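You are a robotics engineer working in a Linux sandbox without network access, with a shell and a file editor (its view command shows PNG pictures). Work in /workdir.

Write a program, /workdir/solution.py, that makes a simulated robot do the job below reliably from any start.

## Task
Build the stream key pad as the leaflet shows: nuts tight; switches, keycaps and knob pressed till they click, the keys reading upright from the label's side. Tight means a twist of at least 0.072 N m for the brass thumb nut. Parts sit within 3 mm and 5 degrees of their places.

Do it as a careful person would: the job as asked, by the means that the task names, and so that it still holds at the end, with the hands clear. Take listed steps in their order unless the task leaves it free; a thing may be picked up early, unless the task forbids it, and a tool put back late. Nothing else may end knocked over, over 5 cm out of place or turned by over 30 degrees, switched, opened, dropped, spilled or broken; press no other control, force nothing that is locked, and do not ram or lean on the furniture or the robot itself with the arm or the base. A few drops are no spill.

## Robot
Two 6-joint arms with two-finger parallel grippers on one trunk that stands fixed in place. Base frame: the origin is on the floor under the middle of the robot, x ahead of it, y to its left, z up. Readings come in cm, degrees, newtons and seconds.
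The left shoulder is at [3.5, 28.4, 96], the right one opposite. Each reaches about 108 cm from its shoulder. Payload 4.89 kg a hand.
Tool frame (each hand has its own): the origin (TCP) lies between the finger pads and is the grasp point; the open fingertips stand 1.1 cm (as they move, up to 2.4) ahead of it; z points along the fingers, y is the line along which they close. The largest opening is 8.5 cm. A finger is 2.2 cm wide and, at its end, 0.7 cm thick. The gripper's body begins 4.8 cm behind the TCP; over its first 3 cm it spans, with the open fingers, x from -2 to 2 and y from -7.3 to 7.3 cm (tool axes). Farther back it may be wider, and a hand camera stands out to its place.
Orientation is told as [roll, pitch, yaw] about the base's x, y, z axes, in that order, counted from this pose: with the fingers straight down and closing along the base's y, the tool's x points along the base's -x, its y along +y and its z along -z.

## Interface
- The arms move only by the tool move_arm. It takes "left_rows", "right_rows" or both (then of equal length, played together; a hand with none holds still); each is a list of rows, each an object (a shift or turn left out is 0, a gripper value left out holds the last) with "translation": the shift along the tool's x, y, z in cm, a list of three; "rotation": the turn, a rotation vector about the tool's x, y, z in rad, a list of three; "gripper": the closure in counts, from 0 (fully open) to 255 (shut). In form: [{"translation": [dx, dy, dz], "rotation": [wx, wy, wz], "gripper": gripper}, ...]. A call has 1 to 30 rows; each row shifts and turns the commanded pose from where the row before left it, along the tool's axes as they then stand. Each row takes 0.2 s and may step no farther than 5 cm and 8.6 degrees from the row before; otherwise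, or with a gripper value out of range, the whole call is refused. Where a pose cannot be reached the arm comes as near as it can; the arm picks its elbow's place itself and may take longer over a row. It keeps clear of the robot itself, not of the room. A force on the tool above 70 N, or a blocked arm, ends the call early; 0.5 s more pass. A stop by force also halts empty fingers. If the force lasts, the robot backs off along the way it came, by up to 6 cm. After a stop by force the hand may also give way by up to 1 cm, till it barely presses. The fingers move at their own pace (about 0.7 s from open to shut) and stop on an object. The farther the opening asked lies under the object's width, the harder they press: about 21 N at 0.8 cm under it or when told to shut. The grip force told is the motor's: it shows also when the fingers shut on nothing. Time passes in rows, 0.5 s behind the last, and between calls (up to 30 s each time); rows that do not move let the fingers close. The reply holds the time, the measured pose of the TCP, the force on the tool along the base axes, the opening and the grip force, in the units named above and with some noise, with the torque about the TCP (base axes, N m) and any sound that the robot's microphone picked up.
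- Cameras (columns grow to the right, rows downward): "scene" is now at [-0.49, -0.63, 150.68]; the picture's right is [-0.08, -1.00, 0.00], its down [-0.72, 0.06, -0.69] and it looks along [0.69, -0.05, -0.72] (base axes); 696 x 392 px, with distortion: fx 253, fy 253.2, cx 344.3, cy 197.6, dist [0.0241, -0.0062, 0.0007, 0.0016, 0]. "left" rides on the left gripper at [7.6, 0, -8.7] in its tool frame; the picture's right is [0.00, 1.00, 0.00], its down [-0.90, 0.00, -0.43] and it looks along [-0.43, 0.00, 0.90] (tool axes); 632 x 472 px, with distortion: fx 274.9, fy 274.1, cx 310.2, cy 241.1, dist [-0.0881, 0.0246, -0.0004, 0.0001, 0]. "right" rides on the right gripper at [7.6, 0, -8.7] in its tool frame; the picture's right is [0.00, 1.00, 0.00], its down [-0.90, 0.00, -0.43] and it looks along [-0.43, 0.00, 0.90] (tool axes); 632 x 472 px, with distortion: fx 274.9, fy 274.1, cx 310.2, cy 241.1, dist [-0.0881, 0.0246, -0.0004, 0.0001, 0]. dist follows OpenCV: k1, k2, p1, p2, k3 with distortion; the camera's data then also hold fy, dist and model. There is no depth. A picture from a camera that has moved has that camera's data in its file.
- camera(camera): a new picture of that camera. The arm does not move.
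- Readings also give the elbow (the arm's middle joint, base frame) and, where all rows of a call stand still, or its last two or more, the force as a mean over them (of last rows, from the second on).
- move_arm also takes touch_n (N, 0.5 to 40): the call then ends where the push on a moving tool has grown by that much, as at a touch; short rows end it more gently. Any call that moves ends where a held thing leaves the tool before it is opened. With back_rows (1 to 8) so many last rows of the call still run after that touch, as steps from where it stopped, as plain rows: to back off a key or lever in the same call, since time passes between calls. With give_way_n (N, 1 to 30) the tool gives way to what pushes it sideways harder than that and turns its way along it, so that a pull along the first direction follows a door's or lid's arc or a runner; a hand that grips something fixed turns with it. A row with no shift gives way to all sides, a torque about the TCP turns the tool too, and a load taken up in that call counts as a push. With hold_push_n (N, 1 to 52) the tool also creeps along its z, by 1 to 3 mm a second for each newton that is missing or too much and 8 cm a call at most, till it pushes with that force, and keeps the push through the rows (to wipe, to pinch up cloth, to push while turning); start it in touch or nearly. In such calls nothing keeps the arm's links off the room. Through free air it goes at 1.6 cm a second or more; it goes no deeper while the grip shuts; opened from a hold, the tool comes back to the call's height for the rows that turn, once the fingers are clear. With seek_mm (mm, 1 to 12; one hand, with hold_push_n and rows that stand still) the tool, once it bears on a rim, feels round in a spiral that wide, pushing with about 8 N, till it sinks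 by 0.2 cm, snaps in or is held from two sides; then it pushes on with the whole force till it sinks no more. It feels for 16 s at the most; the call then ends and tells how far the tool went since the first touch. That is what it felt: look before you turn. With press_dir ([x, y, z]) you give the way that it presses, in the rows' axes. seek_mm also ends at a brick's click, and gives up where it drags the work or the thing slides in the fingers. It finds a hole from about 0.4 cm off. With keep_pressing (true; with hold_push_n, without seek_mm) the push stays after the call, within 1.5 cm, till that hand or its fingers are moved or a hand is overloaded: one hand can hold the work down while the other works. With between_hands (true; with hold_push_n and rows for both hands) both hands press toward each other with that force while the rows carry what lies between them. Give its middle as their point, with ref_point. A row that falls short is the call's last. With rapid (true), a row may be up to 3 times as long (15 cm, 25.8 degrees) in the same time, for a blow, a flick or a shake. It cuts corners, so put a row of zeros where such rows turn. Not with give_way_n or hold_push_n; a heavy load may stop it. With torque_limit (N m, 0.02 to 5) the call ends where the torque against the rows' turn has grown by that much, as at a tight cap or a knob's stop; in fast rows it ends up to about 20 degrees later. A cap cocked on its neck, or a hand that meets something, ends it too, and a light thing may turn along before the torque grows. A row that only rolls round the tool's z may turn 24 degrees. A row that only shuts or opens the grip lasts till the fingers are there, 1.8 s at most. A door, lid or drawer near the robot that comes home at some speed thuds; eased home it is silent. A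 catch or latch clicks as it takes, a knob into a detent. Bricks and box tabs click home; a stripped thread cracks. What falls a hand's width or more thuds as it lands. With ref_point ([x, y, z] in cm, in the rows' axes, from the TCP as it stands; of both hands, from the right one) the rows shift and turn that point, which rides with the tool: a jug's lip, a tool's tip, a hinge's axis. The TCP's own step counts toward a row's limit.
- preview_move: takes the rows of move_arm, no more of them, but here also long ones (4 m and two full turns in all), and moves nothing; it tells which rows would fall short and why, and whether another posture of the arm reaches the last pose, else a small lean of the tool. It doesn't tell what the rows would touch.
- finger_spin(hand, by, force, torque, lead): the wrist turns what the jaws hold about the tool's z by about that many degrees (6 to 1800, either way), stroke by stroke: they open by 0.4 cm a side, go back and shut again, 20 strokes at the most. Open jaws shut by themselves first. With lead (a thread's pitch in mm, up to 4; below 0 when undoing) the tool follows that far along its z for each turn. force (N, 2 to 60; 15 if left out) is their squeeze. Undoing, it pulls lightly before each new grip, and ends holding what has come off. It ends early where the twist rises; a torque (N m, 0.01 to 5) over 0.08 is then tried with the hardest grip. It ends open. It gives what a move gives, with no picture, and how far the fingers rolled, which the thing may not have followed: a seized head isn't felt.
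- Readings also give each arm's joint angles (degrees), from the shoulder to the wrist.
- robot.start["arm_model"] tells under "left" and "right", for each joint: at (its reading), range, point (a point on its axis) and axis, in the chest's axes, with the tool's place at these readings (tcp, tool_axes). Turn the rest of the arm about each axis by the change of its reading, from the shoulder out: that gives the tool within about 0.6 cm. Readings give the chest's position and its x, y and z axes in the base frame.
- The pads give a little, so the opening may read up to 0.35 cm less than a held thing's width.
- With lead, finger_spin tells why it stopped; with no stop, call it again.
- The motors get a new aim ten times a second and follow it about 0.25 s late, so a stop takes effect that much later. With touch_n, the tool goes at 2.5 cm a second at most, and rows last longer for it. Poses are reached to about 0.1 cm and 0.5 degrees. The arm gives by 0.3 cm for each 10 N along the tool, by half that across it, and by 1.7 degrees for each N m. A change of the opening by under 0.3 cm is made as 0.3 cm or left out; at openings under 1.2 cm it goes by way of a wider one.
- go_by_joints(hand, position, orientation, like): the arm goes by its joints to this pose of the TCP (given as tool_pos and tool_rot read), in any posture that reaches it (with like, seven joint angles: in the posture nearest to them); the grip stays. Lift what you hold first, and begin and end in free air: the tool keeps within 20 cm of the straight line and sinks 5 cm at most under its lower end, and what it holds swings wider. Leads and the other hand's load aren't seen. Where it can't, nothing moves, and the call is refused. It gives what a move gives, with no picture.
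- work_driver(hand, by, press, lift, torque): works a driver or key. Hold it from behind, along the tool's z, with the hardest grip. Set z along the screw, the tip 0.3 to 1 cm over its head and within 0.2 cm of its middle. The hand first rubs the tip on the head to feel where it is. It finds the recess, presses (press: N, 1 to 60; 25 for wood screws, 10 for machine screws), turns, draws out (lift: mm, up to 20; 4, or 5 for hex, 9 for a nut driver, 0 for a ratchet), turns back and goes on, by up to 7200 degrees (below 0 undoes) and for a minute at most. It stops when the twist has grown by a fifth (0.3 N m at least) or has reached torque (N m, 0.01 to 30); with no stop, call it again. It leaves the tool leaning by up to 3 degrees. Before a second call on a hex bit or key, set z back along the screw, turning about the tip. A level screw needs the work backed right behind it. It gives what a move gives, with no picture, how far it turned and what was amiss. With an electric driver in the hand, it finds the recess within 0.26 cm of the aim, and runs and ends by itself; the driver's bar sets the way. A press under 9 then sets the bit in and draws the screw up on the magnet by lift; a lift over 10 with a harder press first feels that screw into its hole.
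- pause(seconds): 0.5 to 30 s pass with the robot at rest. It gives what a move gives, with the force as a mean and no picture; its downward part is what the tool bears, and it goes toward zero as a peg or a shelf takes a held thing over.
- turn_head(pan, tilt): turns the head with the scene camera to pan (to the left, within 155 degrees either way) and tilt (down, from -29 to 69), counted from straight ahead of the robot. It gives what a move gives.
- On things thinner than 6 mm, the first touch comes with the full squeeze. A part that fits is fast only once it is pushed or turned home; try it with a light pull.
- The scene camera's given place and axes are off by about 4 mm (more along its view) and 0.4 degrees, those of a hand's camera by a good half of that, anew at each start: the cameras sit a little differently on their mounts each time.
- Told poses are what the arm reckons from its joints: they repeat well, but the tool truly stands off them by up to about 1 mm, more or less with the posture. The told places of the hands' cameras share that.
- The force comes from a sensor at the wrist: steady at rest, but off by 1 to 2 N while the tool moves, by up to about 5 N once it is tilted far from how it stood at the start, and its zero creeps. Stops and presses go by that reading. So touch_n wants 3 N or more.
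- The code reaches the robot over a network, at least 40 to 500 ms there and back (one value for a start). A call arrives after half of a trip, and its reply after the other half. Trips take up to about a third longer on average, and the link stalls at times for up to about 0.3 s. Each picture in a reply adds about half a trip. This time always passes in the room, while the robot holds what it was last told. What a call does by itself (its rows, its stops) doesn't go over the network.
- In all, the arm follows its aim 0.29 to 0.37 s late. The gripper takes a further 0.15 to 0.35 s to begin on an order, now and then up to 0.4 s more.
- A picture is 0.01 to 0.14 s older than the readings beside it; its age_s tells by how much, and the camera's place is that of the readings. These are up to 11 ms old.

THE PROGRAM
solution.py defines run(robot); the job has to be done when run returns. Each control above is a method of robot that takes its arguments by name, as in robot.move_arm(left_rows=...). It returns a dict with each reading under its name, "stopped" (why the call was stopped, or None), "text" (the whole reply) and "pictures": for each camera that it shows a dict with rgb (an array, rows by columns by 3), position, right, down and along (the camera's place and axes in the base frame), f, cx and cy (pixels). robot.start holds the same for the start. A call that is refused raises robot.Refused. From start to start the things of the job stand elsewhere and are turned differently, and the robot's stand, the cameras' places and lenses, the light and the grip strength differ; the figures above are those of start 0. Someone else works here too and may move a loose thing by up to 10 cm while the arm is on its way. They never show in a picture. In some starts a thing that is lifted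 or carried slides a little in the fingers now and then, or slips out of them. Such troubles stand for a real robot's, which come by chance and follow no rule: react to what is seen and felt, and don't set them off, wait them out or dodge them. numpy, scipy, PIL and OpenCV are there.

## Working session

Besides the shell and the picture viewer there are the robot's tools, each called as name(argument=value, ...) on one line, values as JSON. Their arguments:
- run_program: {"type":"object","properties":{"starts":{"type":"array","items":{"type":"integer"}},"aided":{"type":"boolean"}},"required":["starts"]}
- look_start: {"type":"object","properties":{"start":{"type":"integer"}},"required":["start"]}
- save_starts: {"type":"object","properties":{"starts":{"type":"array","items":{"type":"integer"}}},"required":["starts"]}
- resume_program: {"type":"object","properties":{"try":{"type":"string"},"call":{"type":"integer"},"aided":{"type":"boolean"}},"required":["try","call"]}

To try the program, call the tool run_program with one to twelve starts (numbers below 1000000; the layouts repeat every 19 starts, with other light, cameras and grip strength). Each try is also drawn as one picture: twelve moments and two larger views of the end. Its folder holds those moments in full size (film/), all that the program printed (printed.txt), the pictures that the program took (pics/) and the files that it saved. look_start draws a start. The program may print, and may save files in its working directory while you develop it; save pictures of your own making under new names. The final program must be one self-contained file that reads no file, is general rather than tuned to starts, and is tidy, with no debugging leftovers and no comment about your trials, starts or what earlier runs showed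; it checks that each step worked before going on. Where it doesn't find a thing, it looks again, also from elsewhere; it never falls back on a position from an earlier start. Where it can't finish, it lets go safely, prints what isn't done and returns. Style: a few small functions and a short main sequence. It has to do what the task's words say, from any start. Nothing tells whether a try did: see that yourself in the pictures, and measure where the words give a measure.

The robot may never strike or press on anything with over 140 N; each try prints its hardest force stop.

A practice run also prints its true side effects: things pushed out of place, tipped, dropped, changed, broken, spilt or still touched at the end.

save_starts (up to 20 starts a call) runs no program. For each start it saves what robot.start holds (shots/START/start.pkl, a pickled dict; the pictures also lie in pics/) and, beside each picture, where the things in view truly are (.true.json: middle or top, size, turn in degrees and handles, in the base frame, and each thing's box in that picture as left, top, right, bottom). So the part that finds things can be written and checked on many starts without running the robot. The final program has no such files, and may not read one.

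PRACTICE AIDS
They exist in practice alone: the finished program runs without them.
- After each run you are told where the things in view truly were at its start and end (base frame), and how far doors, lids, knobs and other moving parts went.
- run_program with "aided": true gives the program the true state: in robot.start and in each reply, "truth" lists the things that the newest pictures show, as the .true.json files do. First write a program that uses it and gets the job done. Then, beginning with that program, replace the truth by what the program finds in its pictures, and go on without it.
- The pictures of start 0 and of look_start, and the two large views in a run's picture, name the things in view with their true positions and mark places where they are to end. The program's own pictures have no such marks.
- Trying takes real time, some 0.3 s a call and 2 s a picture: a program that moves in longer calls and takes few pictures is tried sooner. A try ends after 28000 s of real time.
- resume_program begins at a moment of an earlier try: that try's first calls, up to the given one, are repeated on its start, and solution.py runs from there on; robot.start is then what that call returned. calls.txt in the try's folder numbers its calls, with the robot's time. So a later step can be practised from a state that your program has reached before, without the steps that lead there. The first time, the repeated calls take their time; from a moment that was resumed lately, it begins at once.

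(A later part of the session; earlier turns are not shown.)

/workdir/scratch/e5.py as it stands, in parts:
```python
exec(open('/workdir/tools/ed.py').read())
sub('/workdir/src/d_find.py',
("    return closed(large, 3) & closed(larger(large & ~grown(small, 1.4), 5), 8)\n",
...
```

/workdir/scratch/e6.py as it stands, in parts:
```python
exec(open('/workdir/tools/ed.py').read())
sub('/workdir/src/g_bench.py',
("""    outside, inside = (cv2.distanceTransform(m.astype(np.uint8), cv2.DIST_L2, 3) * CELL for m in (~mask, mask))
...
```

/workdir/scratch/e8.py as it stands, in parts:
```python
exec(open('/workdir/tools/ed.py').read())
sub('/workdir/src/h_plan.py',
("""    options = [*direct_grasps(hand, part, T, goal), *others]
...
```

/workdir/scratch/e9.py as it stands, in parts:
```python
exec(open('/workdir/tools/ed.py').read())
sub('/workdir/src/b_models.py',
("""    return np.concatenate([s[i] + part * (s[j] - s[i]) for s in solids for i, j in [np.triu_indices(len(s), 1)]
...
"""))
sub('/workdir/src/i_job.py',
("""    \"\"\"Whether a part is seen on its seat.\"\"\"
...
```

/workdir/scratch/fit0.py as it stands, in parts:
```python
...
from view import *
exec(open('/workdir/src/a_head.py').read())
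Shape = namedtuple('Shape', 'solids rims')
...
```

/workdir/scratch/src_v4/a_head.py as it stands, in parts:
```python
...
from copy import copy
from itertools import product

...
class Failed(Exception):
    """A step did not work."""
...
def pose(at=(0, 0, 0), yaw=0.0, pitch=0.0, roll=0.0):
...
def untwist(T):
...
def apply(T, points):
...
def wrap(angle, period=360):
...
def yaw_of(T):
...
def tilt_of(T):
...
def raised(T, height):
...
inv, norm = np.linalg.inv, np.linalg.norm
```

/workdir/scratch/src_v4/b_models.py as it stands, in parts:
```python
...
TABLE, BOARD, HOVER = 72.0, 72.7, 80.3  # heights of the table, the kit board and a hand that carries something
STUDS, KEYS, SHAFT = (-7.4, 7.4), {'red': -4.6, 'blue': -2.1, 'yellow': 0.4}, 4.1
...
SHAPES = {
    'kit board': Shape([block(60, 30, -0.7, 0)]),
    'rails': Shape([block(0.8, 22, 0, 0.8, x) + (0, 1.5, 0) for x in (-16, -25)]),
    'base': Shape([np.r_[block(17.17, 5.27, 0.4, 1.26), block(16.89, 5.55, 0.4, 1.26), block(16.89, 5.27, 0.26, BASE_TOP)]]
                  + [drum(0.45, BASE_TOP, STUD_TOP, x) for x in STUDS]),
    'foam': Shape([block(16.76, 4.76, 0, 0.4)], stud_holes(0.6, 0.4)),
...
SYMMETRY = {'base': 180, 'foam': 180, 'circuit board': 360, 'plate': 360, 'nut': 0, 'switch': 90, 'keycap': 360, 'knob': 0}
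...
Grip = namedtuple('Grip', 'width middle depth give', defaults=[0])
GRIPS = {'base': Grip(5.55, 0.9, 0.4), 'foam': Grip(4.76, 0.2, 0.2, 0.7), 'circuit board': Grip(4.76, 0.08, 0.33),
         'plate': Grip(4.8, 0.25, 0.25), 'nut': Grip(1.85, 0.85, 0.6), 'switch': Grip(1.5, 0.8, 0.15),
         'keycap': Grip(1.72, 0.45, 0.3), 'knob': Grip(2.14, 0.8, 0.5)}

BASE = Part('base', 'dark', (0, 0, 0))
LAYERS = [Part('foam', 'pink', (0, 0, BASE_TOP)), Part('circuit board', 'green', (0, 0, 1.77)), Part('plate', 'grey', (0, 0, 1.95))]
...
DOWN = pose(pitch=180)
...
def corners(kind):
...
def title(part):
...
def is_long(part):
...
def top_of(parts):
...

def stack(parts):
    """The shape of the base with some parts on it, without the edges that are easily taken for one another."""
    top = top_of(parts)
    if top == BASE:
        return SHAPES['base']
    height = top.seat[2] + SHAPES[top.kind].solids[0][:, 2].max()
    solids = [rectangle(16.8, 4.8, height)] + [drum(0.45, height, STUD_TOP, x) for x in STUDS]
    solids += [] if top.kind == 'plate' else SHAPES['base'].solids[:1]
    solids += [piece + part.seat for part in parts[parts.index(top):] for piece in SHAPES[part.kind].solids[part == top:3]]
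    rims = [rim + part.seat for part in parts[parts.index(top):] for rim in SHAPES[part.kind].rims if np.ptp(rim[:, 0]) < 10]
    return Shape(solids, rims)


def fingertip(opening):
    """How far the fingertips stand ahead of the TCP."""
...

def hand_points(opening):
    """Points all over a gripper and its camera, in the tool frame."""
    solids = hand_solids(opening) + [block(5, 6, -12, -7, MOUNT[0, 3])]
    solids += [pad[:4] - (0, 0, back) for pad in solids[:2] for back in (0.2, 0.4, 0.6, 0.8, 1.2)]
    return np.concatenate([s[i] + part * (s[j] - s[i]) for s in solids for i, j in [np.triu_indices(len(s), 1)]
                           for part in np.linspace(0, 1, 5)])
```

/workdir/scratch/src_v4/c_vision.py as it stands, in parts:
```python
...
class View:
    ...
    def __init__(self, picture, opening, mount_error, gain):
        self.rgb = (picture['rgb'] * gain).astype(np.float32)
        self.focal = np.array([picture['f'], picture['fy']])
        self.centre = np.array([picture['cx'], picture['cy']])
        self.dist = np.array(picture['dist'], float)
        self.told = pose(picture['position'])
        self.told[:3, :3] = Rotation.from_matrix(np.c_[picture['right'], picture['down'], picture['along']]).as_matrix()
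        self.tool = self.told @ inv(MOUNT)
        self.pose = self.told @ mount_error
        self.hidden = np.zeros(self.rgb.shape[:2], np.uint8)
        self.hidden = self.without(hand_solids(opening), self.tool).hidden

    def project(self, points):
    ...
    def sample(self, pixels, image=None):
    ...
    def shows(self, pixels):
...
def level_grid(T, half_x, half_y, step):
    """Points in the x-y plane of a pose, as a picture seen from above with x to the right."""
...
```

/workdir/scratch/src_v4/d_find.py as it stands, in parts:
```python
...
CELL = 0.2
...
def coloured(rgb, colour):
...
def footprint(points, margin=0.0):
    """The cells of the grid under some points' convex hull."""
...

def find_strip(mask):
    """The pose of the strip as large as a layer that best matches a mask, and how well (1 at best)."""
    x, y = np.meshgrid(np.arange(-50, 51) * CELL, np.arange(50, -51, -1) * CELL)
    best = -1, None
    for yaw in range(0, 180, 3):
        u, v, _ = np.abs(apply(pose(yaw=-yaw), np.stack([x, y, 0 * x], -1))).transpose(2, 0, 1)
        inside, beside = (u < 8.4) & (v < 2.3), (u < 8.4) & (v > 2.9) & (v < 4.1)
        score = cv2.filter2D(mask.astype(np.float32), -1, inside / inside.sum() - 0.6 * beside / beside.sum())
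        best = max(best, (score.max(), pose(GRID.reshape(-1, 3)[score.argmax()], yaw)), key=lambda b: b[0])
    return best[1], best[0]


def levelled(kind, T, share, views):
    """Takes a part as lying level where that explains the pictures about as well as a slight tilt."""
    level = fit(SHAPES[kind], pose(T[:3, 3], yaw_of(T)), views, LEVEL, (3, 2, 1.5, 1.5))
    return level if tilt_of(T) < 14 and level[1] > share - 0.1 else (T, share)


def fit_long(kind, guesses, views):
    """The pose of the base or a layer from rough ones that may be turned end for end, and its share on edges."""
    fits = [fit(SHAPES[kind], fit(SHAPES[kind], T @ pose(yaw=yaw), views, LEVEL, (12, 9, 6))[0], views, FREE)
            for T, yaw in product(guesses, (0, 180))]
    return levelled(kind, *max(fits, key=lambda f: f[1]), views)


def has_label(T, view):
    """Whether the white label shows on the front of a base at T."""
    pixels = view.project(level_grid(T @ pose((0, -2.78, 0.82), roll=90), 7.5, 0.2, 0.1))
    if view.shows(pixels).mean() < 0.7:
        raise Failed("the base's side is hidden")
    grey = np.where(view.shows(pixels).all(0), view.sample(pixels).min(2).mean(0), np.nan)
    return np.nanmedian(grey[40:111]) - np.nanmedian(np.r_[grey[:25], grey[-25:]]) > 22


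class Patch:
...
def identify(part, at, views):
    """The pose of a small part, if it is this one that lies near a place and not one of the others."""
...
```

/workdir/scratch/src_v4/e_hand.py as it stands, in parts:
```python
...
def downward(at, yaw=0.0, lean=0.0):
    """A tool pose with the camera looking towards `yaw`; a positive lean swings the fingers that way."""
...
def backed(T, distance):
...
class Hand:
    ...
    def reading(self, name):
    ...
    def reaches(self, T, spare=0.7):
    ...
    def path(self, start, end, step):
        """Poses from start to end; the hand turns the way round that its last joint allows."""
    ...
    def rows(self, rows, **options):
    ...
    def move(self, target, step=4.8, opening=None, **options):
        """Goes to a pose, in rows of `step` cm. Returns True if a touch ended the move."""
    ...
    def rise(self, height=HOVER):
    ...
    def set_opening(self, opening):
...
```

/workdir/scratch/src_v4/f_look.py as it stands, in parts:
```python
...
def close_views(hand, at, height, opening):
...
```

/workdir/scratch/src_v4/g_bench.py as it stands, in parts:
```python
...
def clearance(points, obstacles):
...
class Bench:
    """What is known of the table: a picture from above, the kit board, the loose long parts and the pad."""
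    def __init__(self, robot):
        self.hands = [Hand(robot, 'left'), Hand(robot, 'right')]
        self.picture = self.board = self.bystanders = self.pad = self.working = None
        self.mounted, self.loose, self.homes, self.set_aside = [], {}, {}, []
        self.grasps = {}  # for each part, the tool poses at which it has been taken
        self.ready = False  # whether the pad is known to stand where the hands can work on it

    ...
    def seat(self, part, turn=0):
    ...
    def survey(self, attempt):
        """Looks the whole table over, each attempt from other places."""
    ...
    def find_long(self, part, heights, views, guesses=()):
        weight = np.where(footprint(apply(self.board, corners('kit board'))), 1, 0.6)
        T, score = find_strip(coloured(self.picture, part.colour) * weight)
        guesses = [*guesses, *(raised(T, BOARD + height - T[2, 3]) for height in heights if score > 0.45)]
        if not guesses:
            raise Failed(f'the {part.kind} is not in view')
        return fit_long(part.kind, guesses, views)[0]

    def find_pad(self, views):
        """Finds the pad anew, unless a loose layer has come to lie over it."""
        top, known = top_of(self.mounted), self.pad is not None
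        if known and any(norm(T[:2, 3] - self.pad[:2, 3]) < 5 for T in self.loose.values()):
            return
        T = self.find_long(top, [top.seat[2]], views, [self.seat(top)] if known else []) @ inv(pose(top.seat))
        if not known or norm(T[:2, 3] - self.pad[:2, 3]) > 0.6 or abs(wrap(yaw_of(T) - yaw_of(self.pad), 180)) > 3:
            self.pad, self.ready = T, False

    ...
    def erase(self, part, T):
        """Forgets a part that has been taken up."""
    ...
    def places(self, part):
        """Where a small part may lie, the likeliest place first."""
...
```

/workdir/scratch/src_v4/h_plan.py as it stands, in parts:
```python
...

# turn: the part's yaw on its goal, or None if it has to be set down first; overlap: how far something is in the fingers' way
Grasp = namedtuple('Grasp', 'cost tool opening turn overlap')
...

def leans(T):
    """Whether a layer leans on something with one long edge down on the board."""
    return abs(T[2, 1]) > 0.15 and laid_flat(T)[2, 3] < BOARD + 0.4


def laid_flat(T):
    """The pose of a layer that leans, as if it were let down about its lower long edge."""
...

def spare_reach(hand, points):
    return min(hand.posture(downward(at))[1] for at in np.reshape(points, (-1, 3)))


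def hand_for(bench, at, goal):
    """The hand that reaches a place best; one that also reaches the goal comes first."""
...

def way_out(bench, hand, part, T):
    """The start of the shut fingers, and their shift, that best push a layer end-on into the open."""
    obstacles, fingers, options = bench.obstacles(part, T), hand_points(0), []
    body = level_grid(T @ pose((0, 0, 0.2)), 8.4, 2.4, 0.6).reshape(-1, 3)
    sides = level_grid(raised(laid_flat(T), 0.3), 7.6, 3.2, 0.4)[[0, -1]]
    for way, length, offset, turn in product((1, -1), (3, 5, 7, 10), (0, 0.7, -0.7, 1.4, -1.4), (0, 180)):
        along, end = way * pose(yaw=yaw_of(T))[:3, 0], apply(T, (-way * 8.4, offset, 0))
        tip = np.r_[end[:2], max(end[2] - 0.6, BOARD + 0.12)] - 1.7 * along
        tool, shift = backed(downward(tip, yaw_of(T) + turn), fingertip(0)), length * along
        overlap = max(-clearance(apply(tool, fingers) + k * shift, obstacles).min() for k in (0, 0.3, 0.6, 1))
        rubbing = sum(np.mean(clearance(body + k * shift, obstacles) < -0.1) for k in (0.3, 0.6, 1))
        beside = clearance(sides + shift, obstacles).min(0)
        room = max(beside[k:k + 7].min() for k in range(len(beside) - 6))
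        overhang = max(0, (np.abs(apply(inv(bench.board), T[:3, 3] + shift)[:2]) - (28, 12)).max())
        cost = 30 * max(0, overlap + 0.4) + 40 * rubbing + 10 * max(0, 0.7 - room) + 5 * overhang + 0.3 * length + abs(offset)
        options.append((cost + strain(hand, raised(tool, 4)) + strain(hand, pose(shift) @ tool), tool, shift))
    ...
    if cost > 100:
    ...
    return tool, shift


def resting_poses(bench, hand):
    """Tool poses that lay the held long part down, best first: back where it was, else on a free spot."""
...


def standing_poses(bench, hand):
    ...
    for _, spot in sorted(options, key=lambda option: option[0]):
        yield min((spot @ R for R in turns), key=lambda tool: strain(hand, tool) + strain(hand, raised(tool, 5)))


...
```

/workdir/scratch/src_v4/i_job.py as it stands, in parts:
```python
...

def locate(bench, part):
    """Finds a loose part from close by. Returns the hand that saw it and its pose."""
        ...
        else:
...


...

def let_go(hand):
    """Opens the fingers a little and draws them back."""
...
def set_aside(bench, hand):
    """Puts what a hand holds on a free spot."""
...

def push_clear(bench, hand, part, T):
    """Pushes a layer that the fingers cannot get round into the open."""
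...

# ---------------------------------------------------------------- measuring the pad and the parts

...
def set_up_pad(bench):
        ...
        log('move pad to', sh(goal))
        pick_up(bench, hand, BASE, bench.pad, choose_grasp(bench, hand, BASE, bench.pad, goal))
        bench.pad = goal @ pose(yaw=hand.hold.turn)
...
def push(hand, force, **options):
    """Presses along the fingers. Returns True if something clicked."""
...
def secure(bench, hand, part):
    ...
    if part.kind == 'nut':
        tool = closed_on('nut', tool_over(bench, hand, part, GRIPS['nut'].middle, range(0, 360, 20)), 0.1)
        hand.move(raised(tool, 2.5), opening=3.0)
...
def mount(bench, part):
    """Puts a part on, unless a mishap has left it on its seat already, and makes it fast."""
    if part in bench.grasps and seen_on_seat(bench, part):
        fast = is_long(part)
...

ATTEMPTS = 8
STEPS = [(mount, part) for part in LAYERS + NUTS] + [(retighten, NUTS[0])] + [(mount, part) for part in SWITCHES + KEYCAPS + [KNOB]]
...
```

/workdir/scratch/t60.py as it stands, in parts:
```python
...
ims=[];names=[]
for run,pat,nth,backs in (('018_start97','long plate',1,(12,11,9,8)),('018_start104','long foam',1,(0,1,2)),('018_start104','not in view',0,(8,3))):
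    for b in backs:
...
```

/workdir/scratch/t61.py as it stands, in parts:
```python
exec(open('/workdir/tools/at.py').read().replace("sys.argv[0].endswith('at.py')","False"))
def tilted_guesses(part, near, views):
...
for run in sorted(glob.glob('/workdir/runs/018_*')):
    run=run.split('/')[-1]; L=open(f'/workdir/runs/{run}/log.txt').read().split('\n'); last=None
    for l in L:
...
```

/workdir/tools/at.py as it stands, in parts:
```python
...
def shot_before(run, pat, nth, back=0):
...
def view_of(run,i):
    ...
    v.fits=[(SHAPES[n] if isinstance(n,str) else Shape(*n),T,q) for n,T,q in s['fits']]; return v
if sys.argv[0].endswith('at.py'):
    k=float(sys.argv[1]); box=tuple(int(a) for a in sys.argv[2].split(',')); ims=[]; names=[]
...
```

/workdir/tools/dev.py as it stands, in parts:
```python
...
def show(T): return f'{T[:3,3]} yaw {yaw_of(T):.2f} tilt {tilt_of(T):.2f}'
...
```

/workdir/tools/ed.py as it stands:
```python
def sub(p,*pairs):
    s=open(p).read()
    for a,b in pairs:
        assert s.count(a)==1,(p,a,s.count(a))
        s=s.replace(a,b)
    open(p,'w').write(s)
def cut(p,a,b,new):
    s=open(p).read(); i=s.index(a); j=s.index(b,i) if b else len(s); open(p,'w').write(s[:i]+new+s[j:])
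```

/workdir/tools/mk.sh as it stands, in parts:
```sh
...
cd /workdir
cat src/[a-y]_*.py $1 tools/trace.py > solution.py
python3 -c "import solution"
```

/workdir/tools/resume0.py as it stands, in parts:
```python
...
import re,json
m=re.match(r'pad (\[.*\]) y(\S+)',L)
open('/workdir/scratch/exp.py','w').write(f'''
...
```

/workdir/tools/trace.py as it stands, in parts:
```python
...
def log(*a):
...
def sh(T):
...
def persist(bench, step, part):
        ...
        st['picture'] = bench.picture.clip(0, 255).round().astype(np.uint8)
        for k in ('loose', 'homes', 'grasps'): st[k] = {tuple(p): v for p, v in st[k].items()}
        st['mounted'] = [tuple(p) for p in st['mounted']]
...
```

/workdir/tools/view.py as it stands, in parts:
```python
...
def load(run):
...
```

```bash
cd /workdir && cat > scratch/e1.py <<'E'
import sys; sys.path.insert(0,'tools')
from ed import *
sub('src/a_head.py',("from itertools import product","from functools import cache\nfrom itertools import product"))
sub('src/b_models.py',
("""         'keycap': Grip(1.72, 0.45, 0.3), 'knob': Grip(2.14, 0.8, 0.5)}""","""         'keycap': Grip(1.72, 0.45, 0.3), 'knob': Grip(2.14, 0.8, 0.5), 'encoder': Grip(1.15, 0.55, 0.2)}"""),
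("""def stack(parts):""",'''def thickness(part):
    return SHAPES[part.kind].solids[0][:, 2].max()


def stack(parts):'''),
("height = top.seat[2] + SHAPES[top.kind].solids[0][:, 2].max()","height = top.seat[2] + thickness(top)"),
("def hand_points(opening):","@cache\ndef hand_points(opening):"))
sub('src/d_find.py',
('''def find_strip(mask):
    """The pose of the strip as large as a layer that best matches a mask, and how well (1 at best)."""''','''def find_strip(mask):
    """The pose of the strip as large as a layer that best matches a mask."""'''),
("    return best[1], best[0]\n",'''    return best[1]


def search_layer(part, near, views):
    """The pose of a layer near a place, however it leans, that covers its colour and no more. It is bred from random ones."""
    inside, around = (level_grid(pose((0, 0, 0.2)), x, y, 1).reshape(-1, 3) for x, y in ((8, 2), (9, 3)))
    around = around[(np.abs(around[:, :2]) > (8.5, 2.5)).any(1)]
    masks = [cv2.GaussianBlur(2 * coloured(view.rgb, part.colour).astype(np.float32) - 1, (0, 0), 3) for view in views]

    def score(poses):
        R, total = Rotation.from_euler('ZYX', poses[:, 3:], degrees=True).as_matrix(), 0
        for view, mask in zip(views, masks):
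            pixels = [view.project(points @ R.transpose(0, 2, 1) + poses[:, None, :3]) for points in (inside, around)]
            own, other = ((view.sample(p, mask) * view.shows(p)).mean(1) for p in pixels)
            ray = view.pose[:3, 3] - poses[:, :3]
            total += (own - other) * np.minimum(0.35, np.abs((R[:, :, 2] * ray).sum(1)) / norm(ray, axis=1))
        return total

    random, spread = np.random.default_rng(0), np.array([2.5, 2.5, 1, 8, 5, 45])
    poses = np.array([[*near[:2, 3], BOARD + 1.5, yaw_of(near), 0, 0]])
    for scale in 0.65 ** np.arange(8):
        poses = np.r_[poses, random.choice(poses, 2000) + scale * spread * random.normal(size=(2000, 6))]
        poses = poses[np.argsort(-score(poses))[:60]]
    return pose(poses[0, :3], *poses[0, 3:5], wrap(poses[0, 5], 180))
'''))
sub('src/g_bench.py',
("""        T, score = find_strip(coloured(self.picture, part.colour) * weight)
        guesses = [*guesses, *(raised(T, BOARD + height - T[2, 3]) for height in heights if score > 0.45)]
        if not guesses:
            raise Failed(f'the {part.kind} is not in view')
        return fit_long(part.kind, guesses, views)[0]
""","""        T = find_strip(coloured(self.picture, part.colour) * weight)
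        return fit_long(part.kind, [*guesses, *(raised(T, BOARD + height - T[2, 3]) for height in heights)], views)[0]

    def buried(self):
        \"\"\"Whether a loose layer lies on the pad or leans on it.\"\"\"
        pad = footprint(apply(self.pad, corners('base')))
        return any((pad & footprint(apply(T, corners(part.kind)))).sum() * CELL ** 2 > 3 for part, T in self.loose.items())
"""),
("        if known and any(norm(T[:2, 3] - self.pad[:2, 3]) < 5 for T in self.loose.values()):","        if known and self.buried():"),
("        self.grasps = {}  # for each part, the tool poses at which it has been taken","        self.tries = {}  # for each part, the tool poses at which it has been taken or pushed"),
)
cut('src/h_plan.py',"# turn: the part's yaw","def spare_reach",'''# part: its pose as the hand will carry it; turn: its yaw on its goal, or None if it has to be set down first
Grasp = namedtuple('Grasp', 'cost tool grip part turn opening', defaults=[None, None])
Push = namedtuple('Push', 'cost tool shift')
Hold = namedtuple('Hold', 'part grip turn')  # grip: the part's pose in the tool frame


def strain(hand, *tools):
    """How awkward the worst of some poses is for an arm."""
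    if not all(hand.reaches(tool) for tool in tools):
        return np.inf
    return max((roll / 120) ** 2 + max(0, 2 - slack) for _, slack, roll, _ in map(hand.posture, tools))


def repeats(bench, part, tool):
    """How often a part has been tried with the fingers about there."""
    def fingers(T):
        return np.r_[T[:3, 3], 2 * T[:3, 2], 2 * np.outer(T[:3, 1], T[:3, 1]).ravel()]
    return sum(np.exp(-norm(fingers(tool) - fingers(tried)) ** 2 / 3) for tried in bench.tries.get(part, []))


def closed_on(grip, middle, less=0):
    """The tool pose of a grip whose fingers point at `middle`, `less` short of the usual depth."""
    return middle @ pose((0, 0, grip.depth - less - fingertip(grip.width)))


def direct_grasps(hand, part, T, goal):
    """Grasps from which a part goes straight to its goal, with the fingers closing across the pad."""
    period = SYMMETRY[part.kind] or 20
    ways = product((0, 1.5, -1.5, 3, -3), (0, 10, -10, 20, -20), (0, 0.15)) if is_long(part) else [(0, 0, 0)]
    ways = [(GRIPS[part.kind], *way) for way in ways] + [(GRIPS['encoder'], SHAFT, 0, 0)] * (part.kind == 'circuit board')
    for (grip, shift, lean, less), side in product(ways, range(0, 360, min(period, 180))):
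        tool = closed_on(grip, downward((shift, 0, grip.middle), side, lean), less)
        cost = abs(shift) * (1 + (part == BASE)) + abs(lean) / 8 + 5 * less / grip.middle
        for turn in range(0, 360, period):
            if part.kind == 'nut' or (turn + side) % 180 == 0:
                end = goal @ pose(yaw=turn) @ tool
                yield Grasp(cost + strain(hand, end, raised(end, 4)), T @ tool, grip, T, turn)


def loose_grasps(part, T):
    """Grasps from which a small part is set down upright, or as nearly so as can be."""
    grip = GRIPS[part.kind]
    for side in range(0, 360, SYMMETRY[part.kind] and 90 or 20):
        across = (T @ pose(yaw=side))[:3, 1]
        slant, yaw = np.degrees(np.arcsin(abs(across[2]))), np.degrees(np.arctan2(-across[0], across[1]))
        for lean, less in product(range(-45, 31, 15), (-0.3, 0, 0.25, 0.5) if slant < 46 else ()):
            tool = closed_on(grip, downward(apply(T, (0, 0, grip.middle)), yaw, lean), less)
            crooked = np.degrees(np.arccos(np.clip(-tool[:3, 2] @ T[:3, 2], -1, 1)))
            left = tilt_of(upright_lean(inv(tool) @ T) @ inv(tool) @ T)
            yield Grasp(10 + (slant + left) / 4 + (crooked + abs(lean)) / 30 + 4 * abs(less + 0.1), tool, grip, T)


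def upright_lean(grip):
    """The tool's orientation, at yaw 0, that holds a part most nearly upright."""
    return min((downward((0, 0, 0), 0, lean) for lean in range(-50, 31, 5)), key=lambda R: tilt_of(R @ grip))


def slope_of(T):
    """How steeply a layer rises across its width, towards its y."""
    return np.degrees(np.arcsin(T[2, 1]))


def layer_grasps(part, T):
    """Grasps from which a layer is laid down elsewhere: by its edges near an end, or by its faces if it leans steeply."""
    edges, faces, up = GRIPS[part.kind], Grip(thickness(part), 0, 1.1), np.sign(slope_of(T))
    for shift, side in product(range(-7, 8), (0, 180)):
        if abs(shift) > 3:
            yield Grasp(2 + abs(shift), T @ closed_on(edges, downward((shift, 0, edges.middle), side)), edges, T)
        if abs(slope_of(T)) > 28:
            roll = -up * min(45, 90 - abs(slope_of(T)))
            top = T @ pose((shift, 2.4 * up, faces.width / 2), roll=roll - slope_of(T))
            lying = top @ inv(pose((shift, 0.5 * up, 3.9), roll=-40 * up))  # let go on its lower edge, it falls face up
            yield Grasp(6 + abs(shift), closed_on(faces, top @ downward((0, 0, 0), side)), faces, lying)


def choose_grasp(bench, hand, part, T, goal):
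    """The cheapest grasp that the arm reaches and that keeps the fingers off everything else."""
    things, ground, best = bench.obstacles(part, T), bench.ground(), Grasp(200, None, None, None)
    others = () if part == BASE else layer_grasps(part, T) if is_long(part) else loose_grasps(part, T)
    options = [(grasp.cost + strain(hand, grasp.tool, backed(grasp.tool, 5)) + 4 * repeats(bench, part, grasp.tool), grasp)
               for grasp in (*direct_grasps(hand, part, T, goal), *others)]
    for (cost, grasp), gap in product(sorted(options, key=lambda option: option[0]), (0.7, 0.4, 0.2)):
        if cost < best.cost:
            opening = grasp.grip.width + 2 * gap
            points = apply(grasp.tool, np.r_[hand_points(opening), hand_points(grasp.grip.width)[::3]])
            room = clearance(points, things).min()
            overlap = max(0, -min(room, clearance(points, ground).min()) - 0.02)
            cost += 3 * (0.7 - gap) + 5 * max(0, 0.4 - room) + 150 * overlap
            best = min(best, grasp._replace(cost=cost, opening=opening), key=lambda grasp: grasp.cost)
    return best


''')
cut('src/h_plan.py',"def way_out","def resting_poses",'''def sideways_pushes(bench, T):
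    """Pushes on the upper edge of a leaning layer that let it down flat: their cost, start and shift."""
    up, deck = np.sign(slope_of(T)), top_of(bench.mounted)
    uphill = up * pose(yaw=yaw_of(T))[:3, 1]
    for offset, height in product(range(-4, 5, 2), (0, deck.seat[2] + thickness(deck))):
        edge = apply(T, (offset, 2.4 * up, 0.3))
        if abs(slope_of(T)) > 8 and edge[2] > BOARD + height:
            yield abs(offset) + height, np.r_[edge[:2], BOARD + height + 0.15] + 1.6 * uphill, -5 * uphill


def endways_pushes(bench, T, obstacles):
    """Pushes on the end of a layer that make room beside it: their cost, start and shift."""
    body = level_grid(T @ pose((0, 0, 0.2)), 8.4, 2.4, 0.6).reshape(-1, 3)
    sides = level_grid(raised(T, 0.3), 7.6, 3.2, 0.4)[[0, -1]]
    for way, length in product((1, -1), (3, 5, 7, 10)):
        along = way * pose(yaw=yaw_of(T))[:3, 0]
        rubbing = sum(np.mean(clearance(body + k * length * along, obstacles) < -0.1) for k in (0.3, 0.6, 1))
        beside = clearance(sides + length * along, obstacles).min(0)
        room = max(beside[k:k + 7].min() for k in range(len(beside) - 6))
        overhang = max(0, (np.abs(apply(inv(bench.board), T[:3, 3] + length * along)[:2]) - (28, 12)).max())
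        cost = 40 * rubbing + 10 * max(0, 0.7 - room) + 5 * overhang + 0.3 * length + min(abs(slope_of(T)), 15)
        for offset in (0, 0.7, -0.7, 1.4, -1.4):
            end = apply(T, (-way * 8.4, offset, 0))
            yield cost + abs(offset), np.r_[end[:2], max(end[2] - 0.6, BOARD + 0.15)] - 1.7 * along, (length + 0.6) * along


def choose_push(bench, hand, part, T):
    """The cheapest push with the shut fingers that may free a layer."""
    obstacles, options = bench.obstacles(part, T), []
    for (cost, tip, shift), turn in product([*sideways_pushes(bench, T), *endways_pushes(bench, T, obstacles)], (0, 180)):
        tool = backed(downward(tip, yaw_of(T) + turn), fingertip(0))
        room = min(clearance(apply(tool, hand_points(0)) + k * shift, obstacles).min() for k in (0, 0.3, 0.6, 1))
        cost += 10 + 8 * max(0, 0.4 - room) + 30 * max(0, -room) + 8 * repeats(bench, part, tool)
        options.append(Push(cost + strain(hand, raised(tool, 4), pose(shift) @ tool), tool, shift))
    return min(options, key=lambda push: push.cost)


''')
sub('src/h_plan.py',("key=lambda tool: strain(hand, tool) + strain(hand, raised(tool, 5)))","key=lambda tool: strain(hand, tool, raised(tool, 5)))"))
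cut('src/i_job.py',"def locate","def let_go",'''def locate_layer(bench, part):
    """Finds a loose layer from close by, where it was seen or else on the pad. Returns the hand that saw it and its pose."""
    for near in (bench.loose[part], bench.pad):
        hand = hand_for(bench, near[:3, 3], bench.seat(part))
        views = close_views(hand, near[:3, 3], 9, 6.5)
        T, share = fit_long(part.kind, [near, search_layer(part, near, views)], views)
        log('  long', title(part), sh(T), share)
        if share > 0.55:
            bench.loose[part] = T
            return hand, T
    raise Failed(f'the {title(part)} is not where it was seen')


def locate_small(bench, part):
    """Finds a loose small part from close by. Returns the hand that saw it and its pose."""
    fixed = [bench.seat(other)[:3, 3] for other in bench.mounted if other.kind == part.kind]
    for at in bench.places(part):
        hand = hand_for(bench, at, bench.seat(part))
        T = identify(part, at, close_views(hand, at, 7.3, 3.6))
        if T is not None and all(norm(T[:3, 3] - seat) > 1 for seat in fixed):
            return hand, T
    raise Failed(f'the {title(part)} is not where it was seen')


def pick_up(bench, hand, part, grasp):
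    if grasp.tool is None:
        raise Failed(f'there is no way to grasp the {title(part)}')
    log('grasp', title(part), hand.side, sh(grasp.part), 'cost', grasp.cost, 'open', grasp.opening, 'turn', grasp.turn, untwist(inv(grasp.part) @ grasp.tool @ DOWN) * K)
    bench.tries.setdefault(part, []).append(grasp.tool)
    start = backed(grasp.tool, np.clip((HOVER - grasp.tool[2, 3]) / -grasp.tool[2, 2], 4, 8))
    hand.move(start, opening=grasp.opening)
    hand.move(backed(grasp.tool, 2), step=2)
    if hand.move(grasp.tool, step=0.4, touch_n=4) and norm(hand.pose[:3, 3] - grasp.tool[:3, 3]) > 0.3:
        raise Failed(f'something is in the way of the {title(part)}')
    hand.set_opening(grasp.grip.width - grasp.grip.give - 0.9)
    hand.rows([{}])
    if hand.reading('finger_force') < 3 or not -0.45 < grasp.grip.width - hand.opening < 0.45 + 1.5 * grasp.grip.give:
        raise Failed(f'the fingers missed the {title(part)}')
    miss = inv(hand.pose) @ grasp.tool
    miss[1, 3] = 0  # the fingers centre the part
    hand.hold = Hold(part, miss @ inv(grasp.tool) @ grasp.part, grasp.turn)
    bench.erase(part, grasp.part)
    hand.rise()


''')
cut('src/i_job.py',"def push_clear","# ---------------------------------------------------------------- measuring",'''def push_clear(bench, hand, part, push):
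    """Pushes a layer that the fingers cannot get round into the open."""
    T = bench.loose[part]
    log('slide', title(part), sh(T), 'cost', push.cost, push.shift, sh(push.tool))
    bench.tries.setdefault(part, []).append(push.tool)
    hand.move(raised(push.tool, HOVER - push.tool[2, 3]), opening=0)
    hand.move(raised(push.tool, 2), step=2)
    if hand.move(push.tool, step=0.4, touch_n=4):
        hand.move(raised(hand.pose, 0.15))
    hand.move(pose(push.shift) @ hand.pose, step=0.4, touch_n=8)
    hand.move(pose(-0.1 * push.shift) @ hand.pose)
    hand.rise()
    bench.erase(part, T)
    bench.loose[part] = pose(0.7 * push.shift) @ T


def fetch(bench, part):
    """Returns a hand that holds a part so that it can go to its seat, after as many pushes and regrips as that takes."""
    for _ in range(7):
        hand, T = (locate_layer if is_long(part) else locate_small)(bench, part)
        bench.set_aside, grasp = [], choose_grasp(bench, hand, part, T, bench.seat(part))
        if is_long(part) and grasp.cost > 10 and (push := choose_push(bench, hand, part, T)).cost < grasp.cost:
            push_clear(bench, hand, part, push)
            continue
        pick_up(bench, hand, part, grasp)
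        if grasp.turn is not None:
            bench.homes.setdefault(part, T)
            return hand
        set_aside(bench, hand)
    raise Failed(f'the {title(part)} cannot be taken the right way')


''')
sub('src/i_job.py',
("        pick_up(bench, hand, BASE, bench.pad, choose_grasp(bench, hand, BASE, bench.pad, goal))","        bench.homes[BASE] = bench.pad\n        pick_up(bench, hand, BASE, choose_grasp(bench, hand, BASE, bench.pad, goal))"),
("closed_on('nut', tool_over","closed_on(GRIPS['nut'], tool_over"),
("if part in bench.grasps and","if part in bench.tries and"),
("ATTEMPTS = 8","ATTEMPTS = 12"))
sub('tools/trace.py',("('loose', 'homes', 'grasps')","('loose', 'homes', 'tries')"))
E
python3 scratch/e1.py && tools/mk.sh && cat tools/resume.py && for s in 95 97 100 101 104 105 107; do echo $s; grep -A1 -B3 'TROUBLE practice' runs/018_start$s/log.txt | grep -E 'DROP|TROUBLE|w[5-8]\.' | cut -c1-60 | paste - - - ; done
```

```text
# resume.py run step [last] [extra.py]: builds a solution.py that goes on from the start of a step of an earlier try
import sys,pickle,zlib,base64,subprocess
run,step=sys.argv[1],int(sys.argv[2]); last=int(sys.argv[3]) if len(sys.argv)>3 else 99
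s=[s for s in pickle.load(open(f'/workdir/runs/{run}/states.pkl','rb')) if s['step']==step][0]
extra=open(sys.argv[4]).read() if len(sys.argv)>4 else ''
open('/workdir/scratch/exp.py','w').write(f'''

import zlib, base64, pickle
def run(robot):
    bench = Bench(robot)
    st, hs, w = pickle.loads(zlib.decompress(base64.b64decode({base64.b64encode(zlib.compress(s['state']))!r})))
    for k in ('loose', 'homes', 'grasps'): st[k] = {{Part(*p): v for p, v in st[k].items()}}
    st['mounted'] = [Part(*p) for p in st['mounted']]; st['picture'] = st['picture'].astype(np.float32)
    bench.__dict__.update(st); bench.working = bench.hands[w]
    for h, d in zip(bench.hands, hs): h.__dict__.update(d)
    try:
        for step, part in STEPS[{step}:{last}+1]:
            persist(bench, step, part)
        print('done')
    except Failed as trouble:
        print('not done', trouble)
    park(bench.working)
'''+extra)
subprocess.run(['/workdir/tools/mk.sh','scratch/exp.py']); print('resume',run,'at call',s['call'])
95
DROP foam [0.09, -5.02, 0.09, -0.0, 0.1, 0.39]	  #100 203.1 l  [71.97,-7.14,80.26] [0.0,0.1,-0.3] F[0.3,0.2	TROUBLE practice drop of the foam
  #101 205.5 l  [63.05,9.85,95.99] [-0.1,0.1,-0.3] F[0.1,-0.	DROP circuit board [0.02, 2.24, 0.01, -0.1, -0.1, 0.4]	  #202 405.2 l  [71.79,0.24,80.28] [0.0,-0.2,-0.5] F[0.1,0.1
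TROUBLE practice drop of the circuit board	  #203 407.5 l  [63.04,9.75,95.99] [-0.1,-0.3,0.0] F[0.6,-0.	
97
DROP foam [-0.03, 5.07, 0.08, -0.1, 0.2, -0.2]	  #97 157.7 l  [80.19,2.9,80.2] [-0.1,0.2,-90.1] F[0.0,0.5,-	TROUBLE practice drop of the foam
  #98 161.1 l  [63.15,9.74,95.89] [0.2,-0.1,0.4] F[0.1,-0.8,	DROP circuit board [-0.02, 0.33, -0.02, -0.4, -0.1, 0.26]	  #199 323.3 l  [75.4,2.94,80.3] [0.3,-0.1,-90.4] F[0.7,-0.5
TROUBLE practice drop of the circuit board	  #200 326.7 l  [63.01,9.88,95.96] [0.1,-0.2,-0.2] F[1.2,-0.	DROP plate [-0.09, 2.13, -0.01, -0.1, -0.0, -0.04]
  #270 426.7 l  [77.22,2.91,80.31] [-0.1,0.0,-90.5] F[-0.1,0	TROUBLE practice drop of the plate	  #271 430.1 l  [62.92,9.68,95.92] [-0.1,-0.3,0.1] F[1.2,0.2
100
DROP foam [0.01, -2.0, 0.06, -0.0, 0.1, 0.25]	  #97 169.2 l  [72.24,0.65,80.28] [0.2,-0.3,-15.1] F[-0.2,-0	TROUBLE practice drop of the foam
  #98 171.2 l  [63.08,9.94,96.02] [-0.2,0.1,0.1] F[0.0,-0.1,	DROP circuit board [-0.01, 3.5, 0.12, 0.0, 0.1, -0.04]	  #247 419.0 l  [73.73,6.2,80.22] [0.1,0.1,-14.8] F[-0.4,-0.
TROUBLE practice drop of the circuit board	  #248 421.1 l  [63.03,9.89,96.02] [0.1,0.0,0.2] F[-0.2,0.1,	
101
DROP foam [-0.03, 1.28, 0.1, -0.1, -0.3, 0.21]	  #77 123.1 l  [72.96,3.09,80.18] [-0.1,-0.4,33.0] F[-0.3,0.	TROUBLE practice drop of the foam
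  #78 125.1 l  [62.86,9.93,95.87] [0.0,-0.2,0.1] F[-0.4,0.9,		
104
DROP foam [-0.01, 0.43, 0.18, -0.1, 0.1, 0.07]	  #80 151.4 l  [75.95,-2.09,80.12] [0.0,-0.2,-90.2] F[0.1,-0	TROUBLE practice drop of the foam
  #81 154.9 l  [63.02,9.81,95.9] [0.0,-0.3,-0.2] F[0.7,0.1,-		
105
DROP foam [-5.87, -1.33, 0.1, 0.51, 0.07, -7.64]	  #101 164.6 l  [80.73,-4.02,80.23] [-0.1,-0.3,52.2] F[-0.2,	TROUBLE practice drop of the foam
  #102 167.0 l  [62.92,10.07,95.91] [-0.5,-0.1,-0.1] F[0.2,-	DROP circuit board [-1.51, -3.78, -0.09, 0.28, -0.3, -2.49]	  #262 390.8 l  [79.3,-8.78,80.41] [-0.2,-0.5,46.8] F[-0.3,0
TROUBLE practice drop of the circuit board	  #263 393.1 l  [63.04,9.95,96.03] [-0.1,0.0,0.0] F[-0.3,-0.	
107
DROP foam [-0.01, 0.06, -0.04, -0.0, -0.1, -0.1]	  #80 155.6 l  [79.91,-5.67,80.34] [0.3,-0.1,-108.2] F[1.1,-	TROUBLE practice drop of the foam
  #81 159.9 l  [63.12,9.79,96.05] [-0.3,-0.1,0.0] F[0.9,-0.7	DROP circuit board [0.01, 1.94, -0.01, -0.2, -0.1, -0.01]	  #121 238.8 l  [77.95,-5.05,80.3] [0.1,-0.2,71.7] F[1.3,-0.
TROUBLE practice drop of the circuit board	  #122 242.0 l  [62.98,9.82,96.0] [0.0,0.0,0.3] F[1.7,-0.5,-	
```

```bash
cd /workdir && cat > scratch/e2.py <<'E'
import sys; sys.path.insert(0,'tools')
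from ed import *
sub('src/i_job.py',("""        pick_up(bench, hand, part, grasp)
        if grasp.turn is not None:
            bench.homes.setdefault(part, T)
            return hand
""","""        bench.homes.setdefault(part, T)
        pick_up(bench, hand, part, grasp)
        if grasp.turn is not None:
            return hand
"""))
sub('tools/resume.py',("    for k in ('loose', 'homes', 'grasps'):","    if 'grasps' in st: st['tries'] = st.pop('grasps')\n    for k in ('loose', 'homes', 'tries'):"))
E
python3 scratch/e2.py; cat > scratch/t62.py <<'E'
exec(open('/workdir/tools/at.py').read().replace("sys.argv[0].endswith('at.py')","False"))
log=lambda *a: None
K=np.array([1,1,1,57.3,57.3,57.3])
class R: start={}
def bench_at(run,nth,pat):
    """state after the survey before the nth matching line"""
    i=shot_before(run,pat,nth); L=open(f'/workdir/runs/{run}/log.txt').read().split('\n')
    S=load(run); idx=[j for j in range(i) if S[j]['pic']['position'][2]>100][-10:]
    vs=[view_of(run,j) for j in idx]; b=Bench(R)
    m=re.match(r'pad (\[.*\]) y(\S+)',[l for l in L if l.startswith('pad ')][-1]); b.pad=pose(json.loads(m[1]),float(m[2]))
    return b,vs,[view_of(run,j) for j in (i-2,i-1,i)]
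for run,k,nth in (('018_start95',1,1),('018_start100',0,1),('018_start101',0,1),('018_start101',0,3),('018_start104',0,1),('018_start107',1,3),('018_start103',0,1),('018_start97',0,1),('018_start103',2,2)):
    part=LAYERS[k]; b,vs,cl=bench_at(run,nth,'long '+part.kind); b.mounted=LAYERS[:k]; b.ready=True
    overviews=lambda hand,shift: vs[:5] if hand.side=='left' else vs[5:]
    b.take=lambda h:h
    t=time.time(); b.survey(0); near=b.loose[part]
    T,q=fit_long(part.kind,[near,search_layer(part,near,cl)],cl); b.loose[part]=T
    hand=hand_for(b,T[:3,3],b.seat(part)); g=choose_grasp(b,hand,part,T,b.seat(part)); p=choose_push(b,hand,part,T)
    print(run[-3:],part.kind,show(T),round(q,2),'ready',b.ready,'buried',b.buried(),round(time.time()-t,1))
    if g.tool is not None: print('   grasp',round(g.cost,1),g.grip,g.turn,g.opening,(untwist(inv(T)@g.tool@DOWN)*K).round(1))
    print('   push',round(p.cost,1),apply(inv(T),p.tool[:3,3]+fingertip(0)*p.tool[:3,2]).round(1),round(p.tool[2,3]-fingertip(0)-BOARD,2),(p.shift@T[:3,:3]).round(1))
E
python3 scratch/t62.py
```

```text
t95 circuit board [71.789  1.25  73.871] yaw -0.08 tilt 31.85 0.86 ready True buried True 5.5
   grasp 4.9 Grip(width=1.15, middle=0.55, depth=0.2, give=0) 0 2.55 [ 4.1  0.   2.8 -0.  -0.   0. ]
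   push 14.0 [-0.  -3.4 -1.2] 1.95 [-0.   4.2  2.6]
100 foam [71.723 -1.269 73.674] yaw 165.41 tilt 21.32 0.93 ready True buried True 6.8
   grasp 3.9 Grip(width=4.76, middle=0.2, depth=0.2, give=0.7) 180 6.16 [ -0.    0.    2.3   0.    0.  180. ]
   push 12.8 [-0.  -3.7 -0.8] 1.55 [-0.   4.7  1.8]
101 foam [71.897  4.853 73.809] yaw -146.79 tilt 28.20 0.95 ready True buried True 7.6
   grasp 28.7 Grip(width=4.76, middle=0.2, depth=0.2, give=0.7) 180 5.16 [  0.   -0.    2.3   0.   -0.  180. ]
   push 12.2 [-0.   3.4 -1.3] 1.55 [-0.  -4.4  2.4]
101 foam [77.378  9.142 73.595] yaw -149.26 tilt 23.40 0.93 ready True buried True 7.8
   grasp 22.3 Grip(width=4.76, middle=0.2, depth=0.2, give=0.7) 180 6.16 [  0.   -0.    2.3   0.   -0.  180. ]
   push 14.1 [-4.   3.1 -2.1] 0.15 [ 0.  -4.6  2. ]
104 foam [75.884 -2.157 75.513] yaw -92.34 tilt 31.57 0.9 ready True buried True 7.1
   grasp 6.3 Grip(width=np.float64(0.4), middle=0, depth=1.1, give=0) None 1.7999999999999998 [  -0.    -3.7    0.5   -0.   111.5 -141.3]
   push 13.0 [-0.  -2.3 -2.9] 1.55 [-0.   4.3  2.6]
107 circuit board [ 73.226 -10.801  73.665] yaw 71.87 tilt 21.87 0.88 ready True buried True 5.9
   grasp 4.5 Grip(width=1.15, middle=0.55, depth=0.2, give=0) 0 2.55 [ 4.1  0.   2.8  0.  -0.   0. ]
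   push 14.3 [-4.  -3.2 -2.1] 0.15 [-0.   4.6  1.9]
103 foam [75.32   1.291 72.627] yaw 26.18 tilt 0.00 0.94 ready True buried False 8.4
   grasp 1.2 Grip(width=4.76, middle=0.2, depth=0.2, give=0.7) 180 6.16 [-0.   0.   2.1  0.  -0.   0. ]
   push 11.0 [10.1 -0.   0.2] 0.15 [-3.6 -0.   0. ]
t97 foam [80.258  2.91  72.671] yaw 89.79 tilt 0.00 0.79 ready True buried False 9.7
   grasp 86.2 Grip(width=4.76, middle=0.2, depth=0.2, give=0.7) 180 5.56 [  0.7   0.    2.   31.3  -0.  177.3]
   push 11.8 [-10.1   0.    0.2] 0.15 [5.6 0.  0. ]
103 plate [77.714  4.719 73.403] yaw -151.17 tilt 17.93 0.91 ready True buried True 4.0
   grasp 8.3 Grip(width=4.8, middle=0.25, depth=0.25, give=0) 0 6.199999999999999 [  3.    0.    2.3   0.    0.  180. ]
   push 26.1 [10.1  0.2 -0.5] 0.15 [-3.6 -0.   0. ]
```

```bash
cd /workdir && cat > scratch/e2.py <<'E'
import sys; sys.path.insert(0,'tools')
from ed import *
sub('src/h_plan.py',('''def layer_grasps(part, T):''','''def leans(T):
    """Whether a layer leans on something with one long edge down on the board, where no finger gets beside it."""
    return abs(slope_of(T)) > 8 and T[2, 3] - 2.4 * abs(T[2, 1]) < BOARD + 0.4


def layer_grasps(part, T):'''),
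("""               for grasp in (*direct_grasps(hand, part, T, goal), *others)]
""","""               for grasp in (*direct_grasps(hand, part, T, goal), *others)
               if not (part in LAYERS and leans(T) and grasp.grip == GRIPS[part.kind])]
"""))
E
python3 scratch/e2.py; python3 scratch/t62.py | grep -v push | cut -c1-150; (cat scratch/drop.py; echo "DROPS = lambda part, rng: is_long(part)"; echo "STEPS = STEPS[:3]") > scratch/exp.py; tools/mk.sh scratch/exp.py
```

```text
t95 circuit board [71.789  1.25  73.871] yaw -0.08 tilt 31.85 0.86 ready True buried True 5.9
   grasp 4.9 Grip(width=1.15, middle=0.55, depth=0.2, give=0) 0 2.55 [ 4.1  0.   2.8 -0.  -0.   0. ]
100 foam [71.723 -1.269 73.674] yaw 165.41 tilt 21.32 0.93 ready True buried True 6.8
101 foam [71.897  4.853 73.809] yaw -146.79 tilt 28.20 0.95 ready True buried True 6.8
101 foam [77.378  9.142 73.595] yaw -149.26 tilt 23.40 0.93 ready True buried True 6.4
104 foam [75.884 -2.157 75.513] yaw -92.34 tilt 31.57 0.9 ready True buried True 5.9
   grasp 6.3 Grip(width=np.float64(0.4), middle=0, depth=1.1, give=0) None 1.7999999999999998 [  -0.    -3.7    0.5   -0.   111.5 -141.3]
107 circuit board [ 73.226 -10.801  73.665] yaw 71.87 tilt 21.87 0.88 ready True buried True 4.1
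   grasp 4.5 Grip(width=1.15, middle=0.55, depth=0.2, give=0) 0 2.55 [ 4.1  0.   2.8  0.  -0.   0. ]
103 foam [75.32   1.291 72.627] yaw 26.18 tilt 0.00 0.94 ready True buried False 7.8
   grasp 1.2 Grip(width=4.76, middle=0.2, depth=0.2, give=0.7) 180 6.16 [-0.   0.   2.1  0.  -0.   0. ]
t97 foam [80.258  2.91  72.671] yaw 89.79 tilt 0.00 0.79 ready True buried False 9.5
   grasp 86.2 Grip(width=4.76, middle=0.2, depth=0.2, give=0.7) 180 5.56 [  0.7   0.    2.   31.3  -0.  177.3]
103 plate [77.714  4.719 73.403] yaw -151.17 tilt 17.93 0.91 ready True buried True 4.1
```

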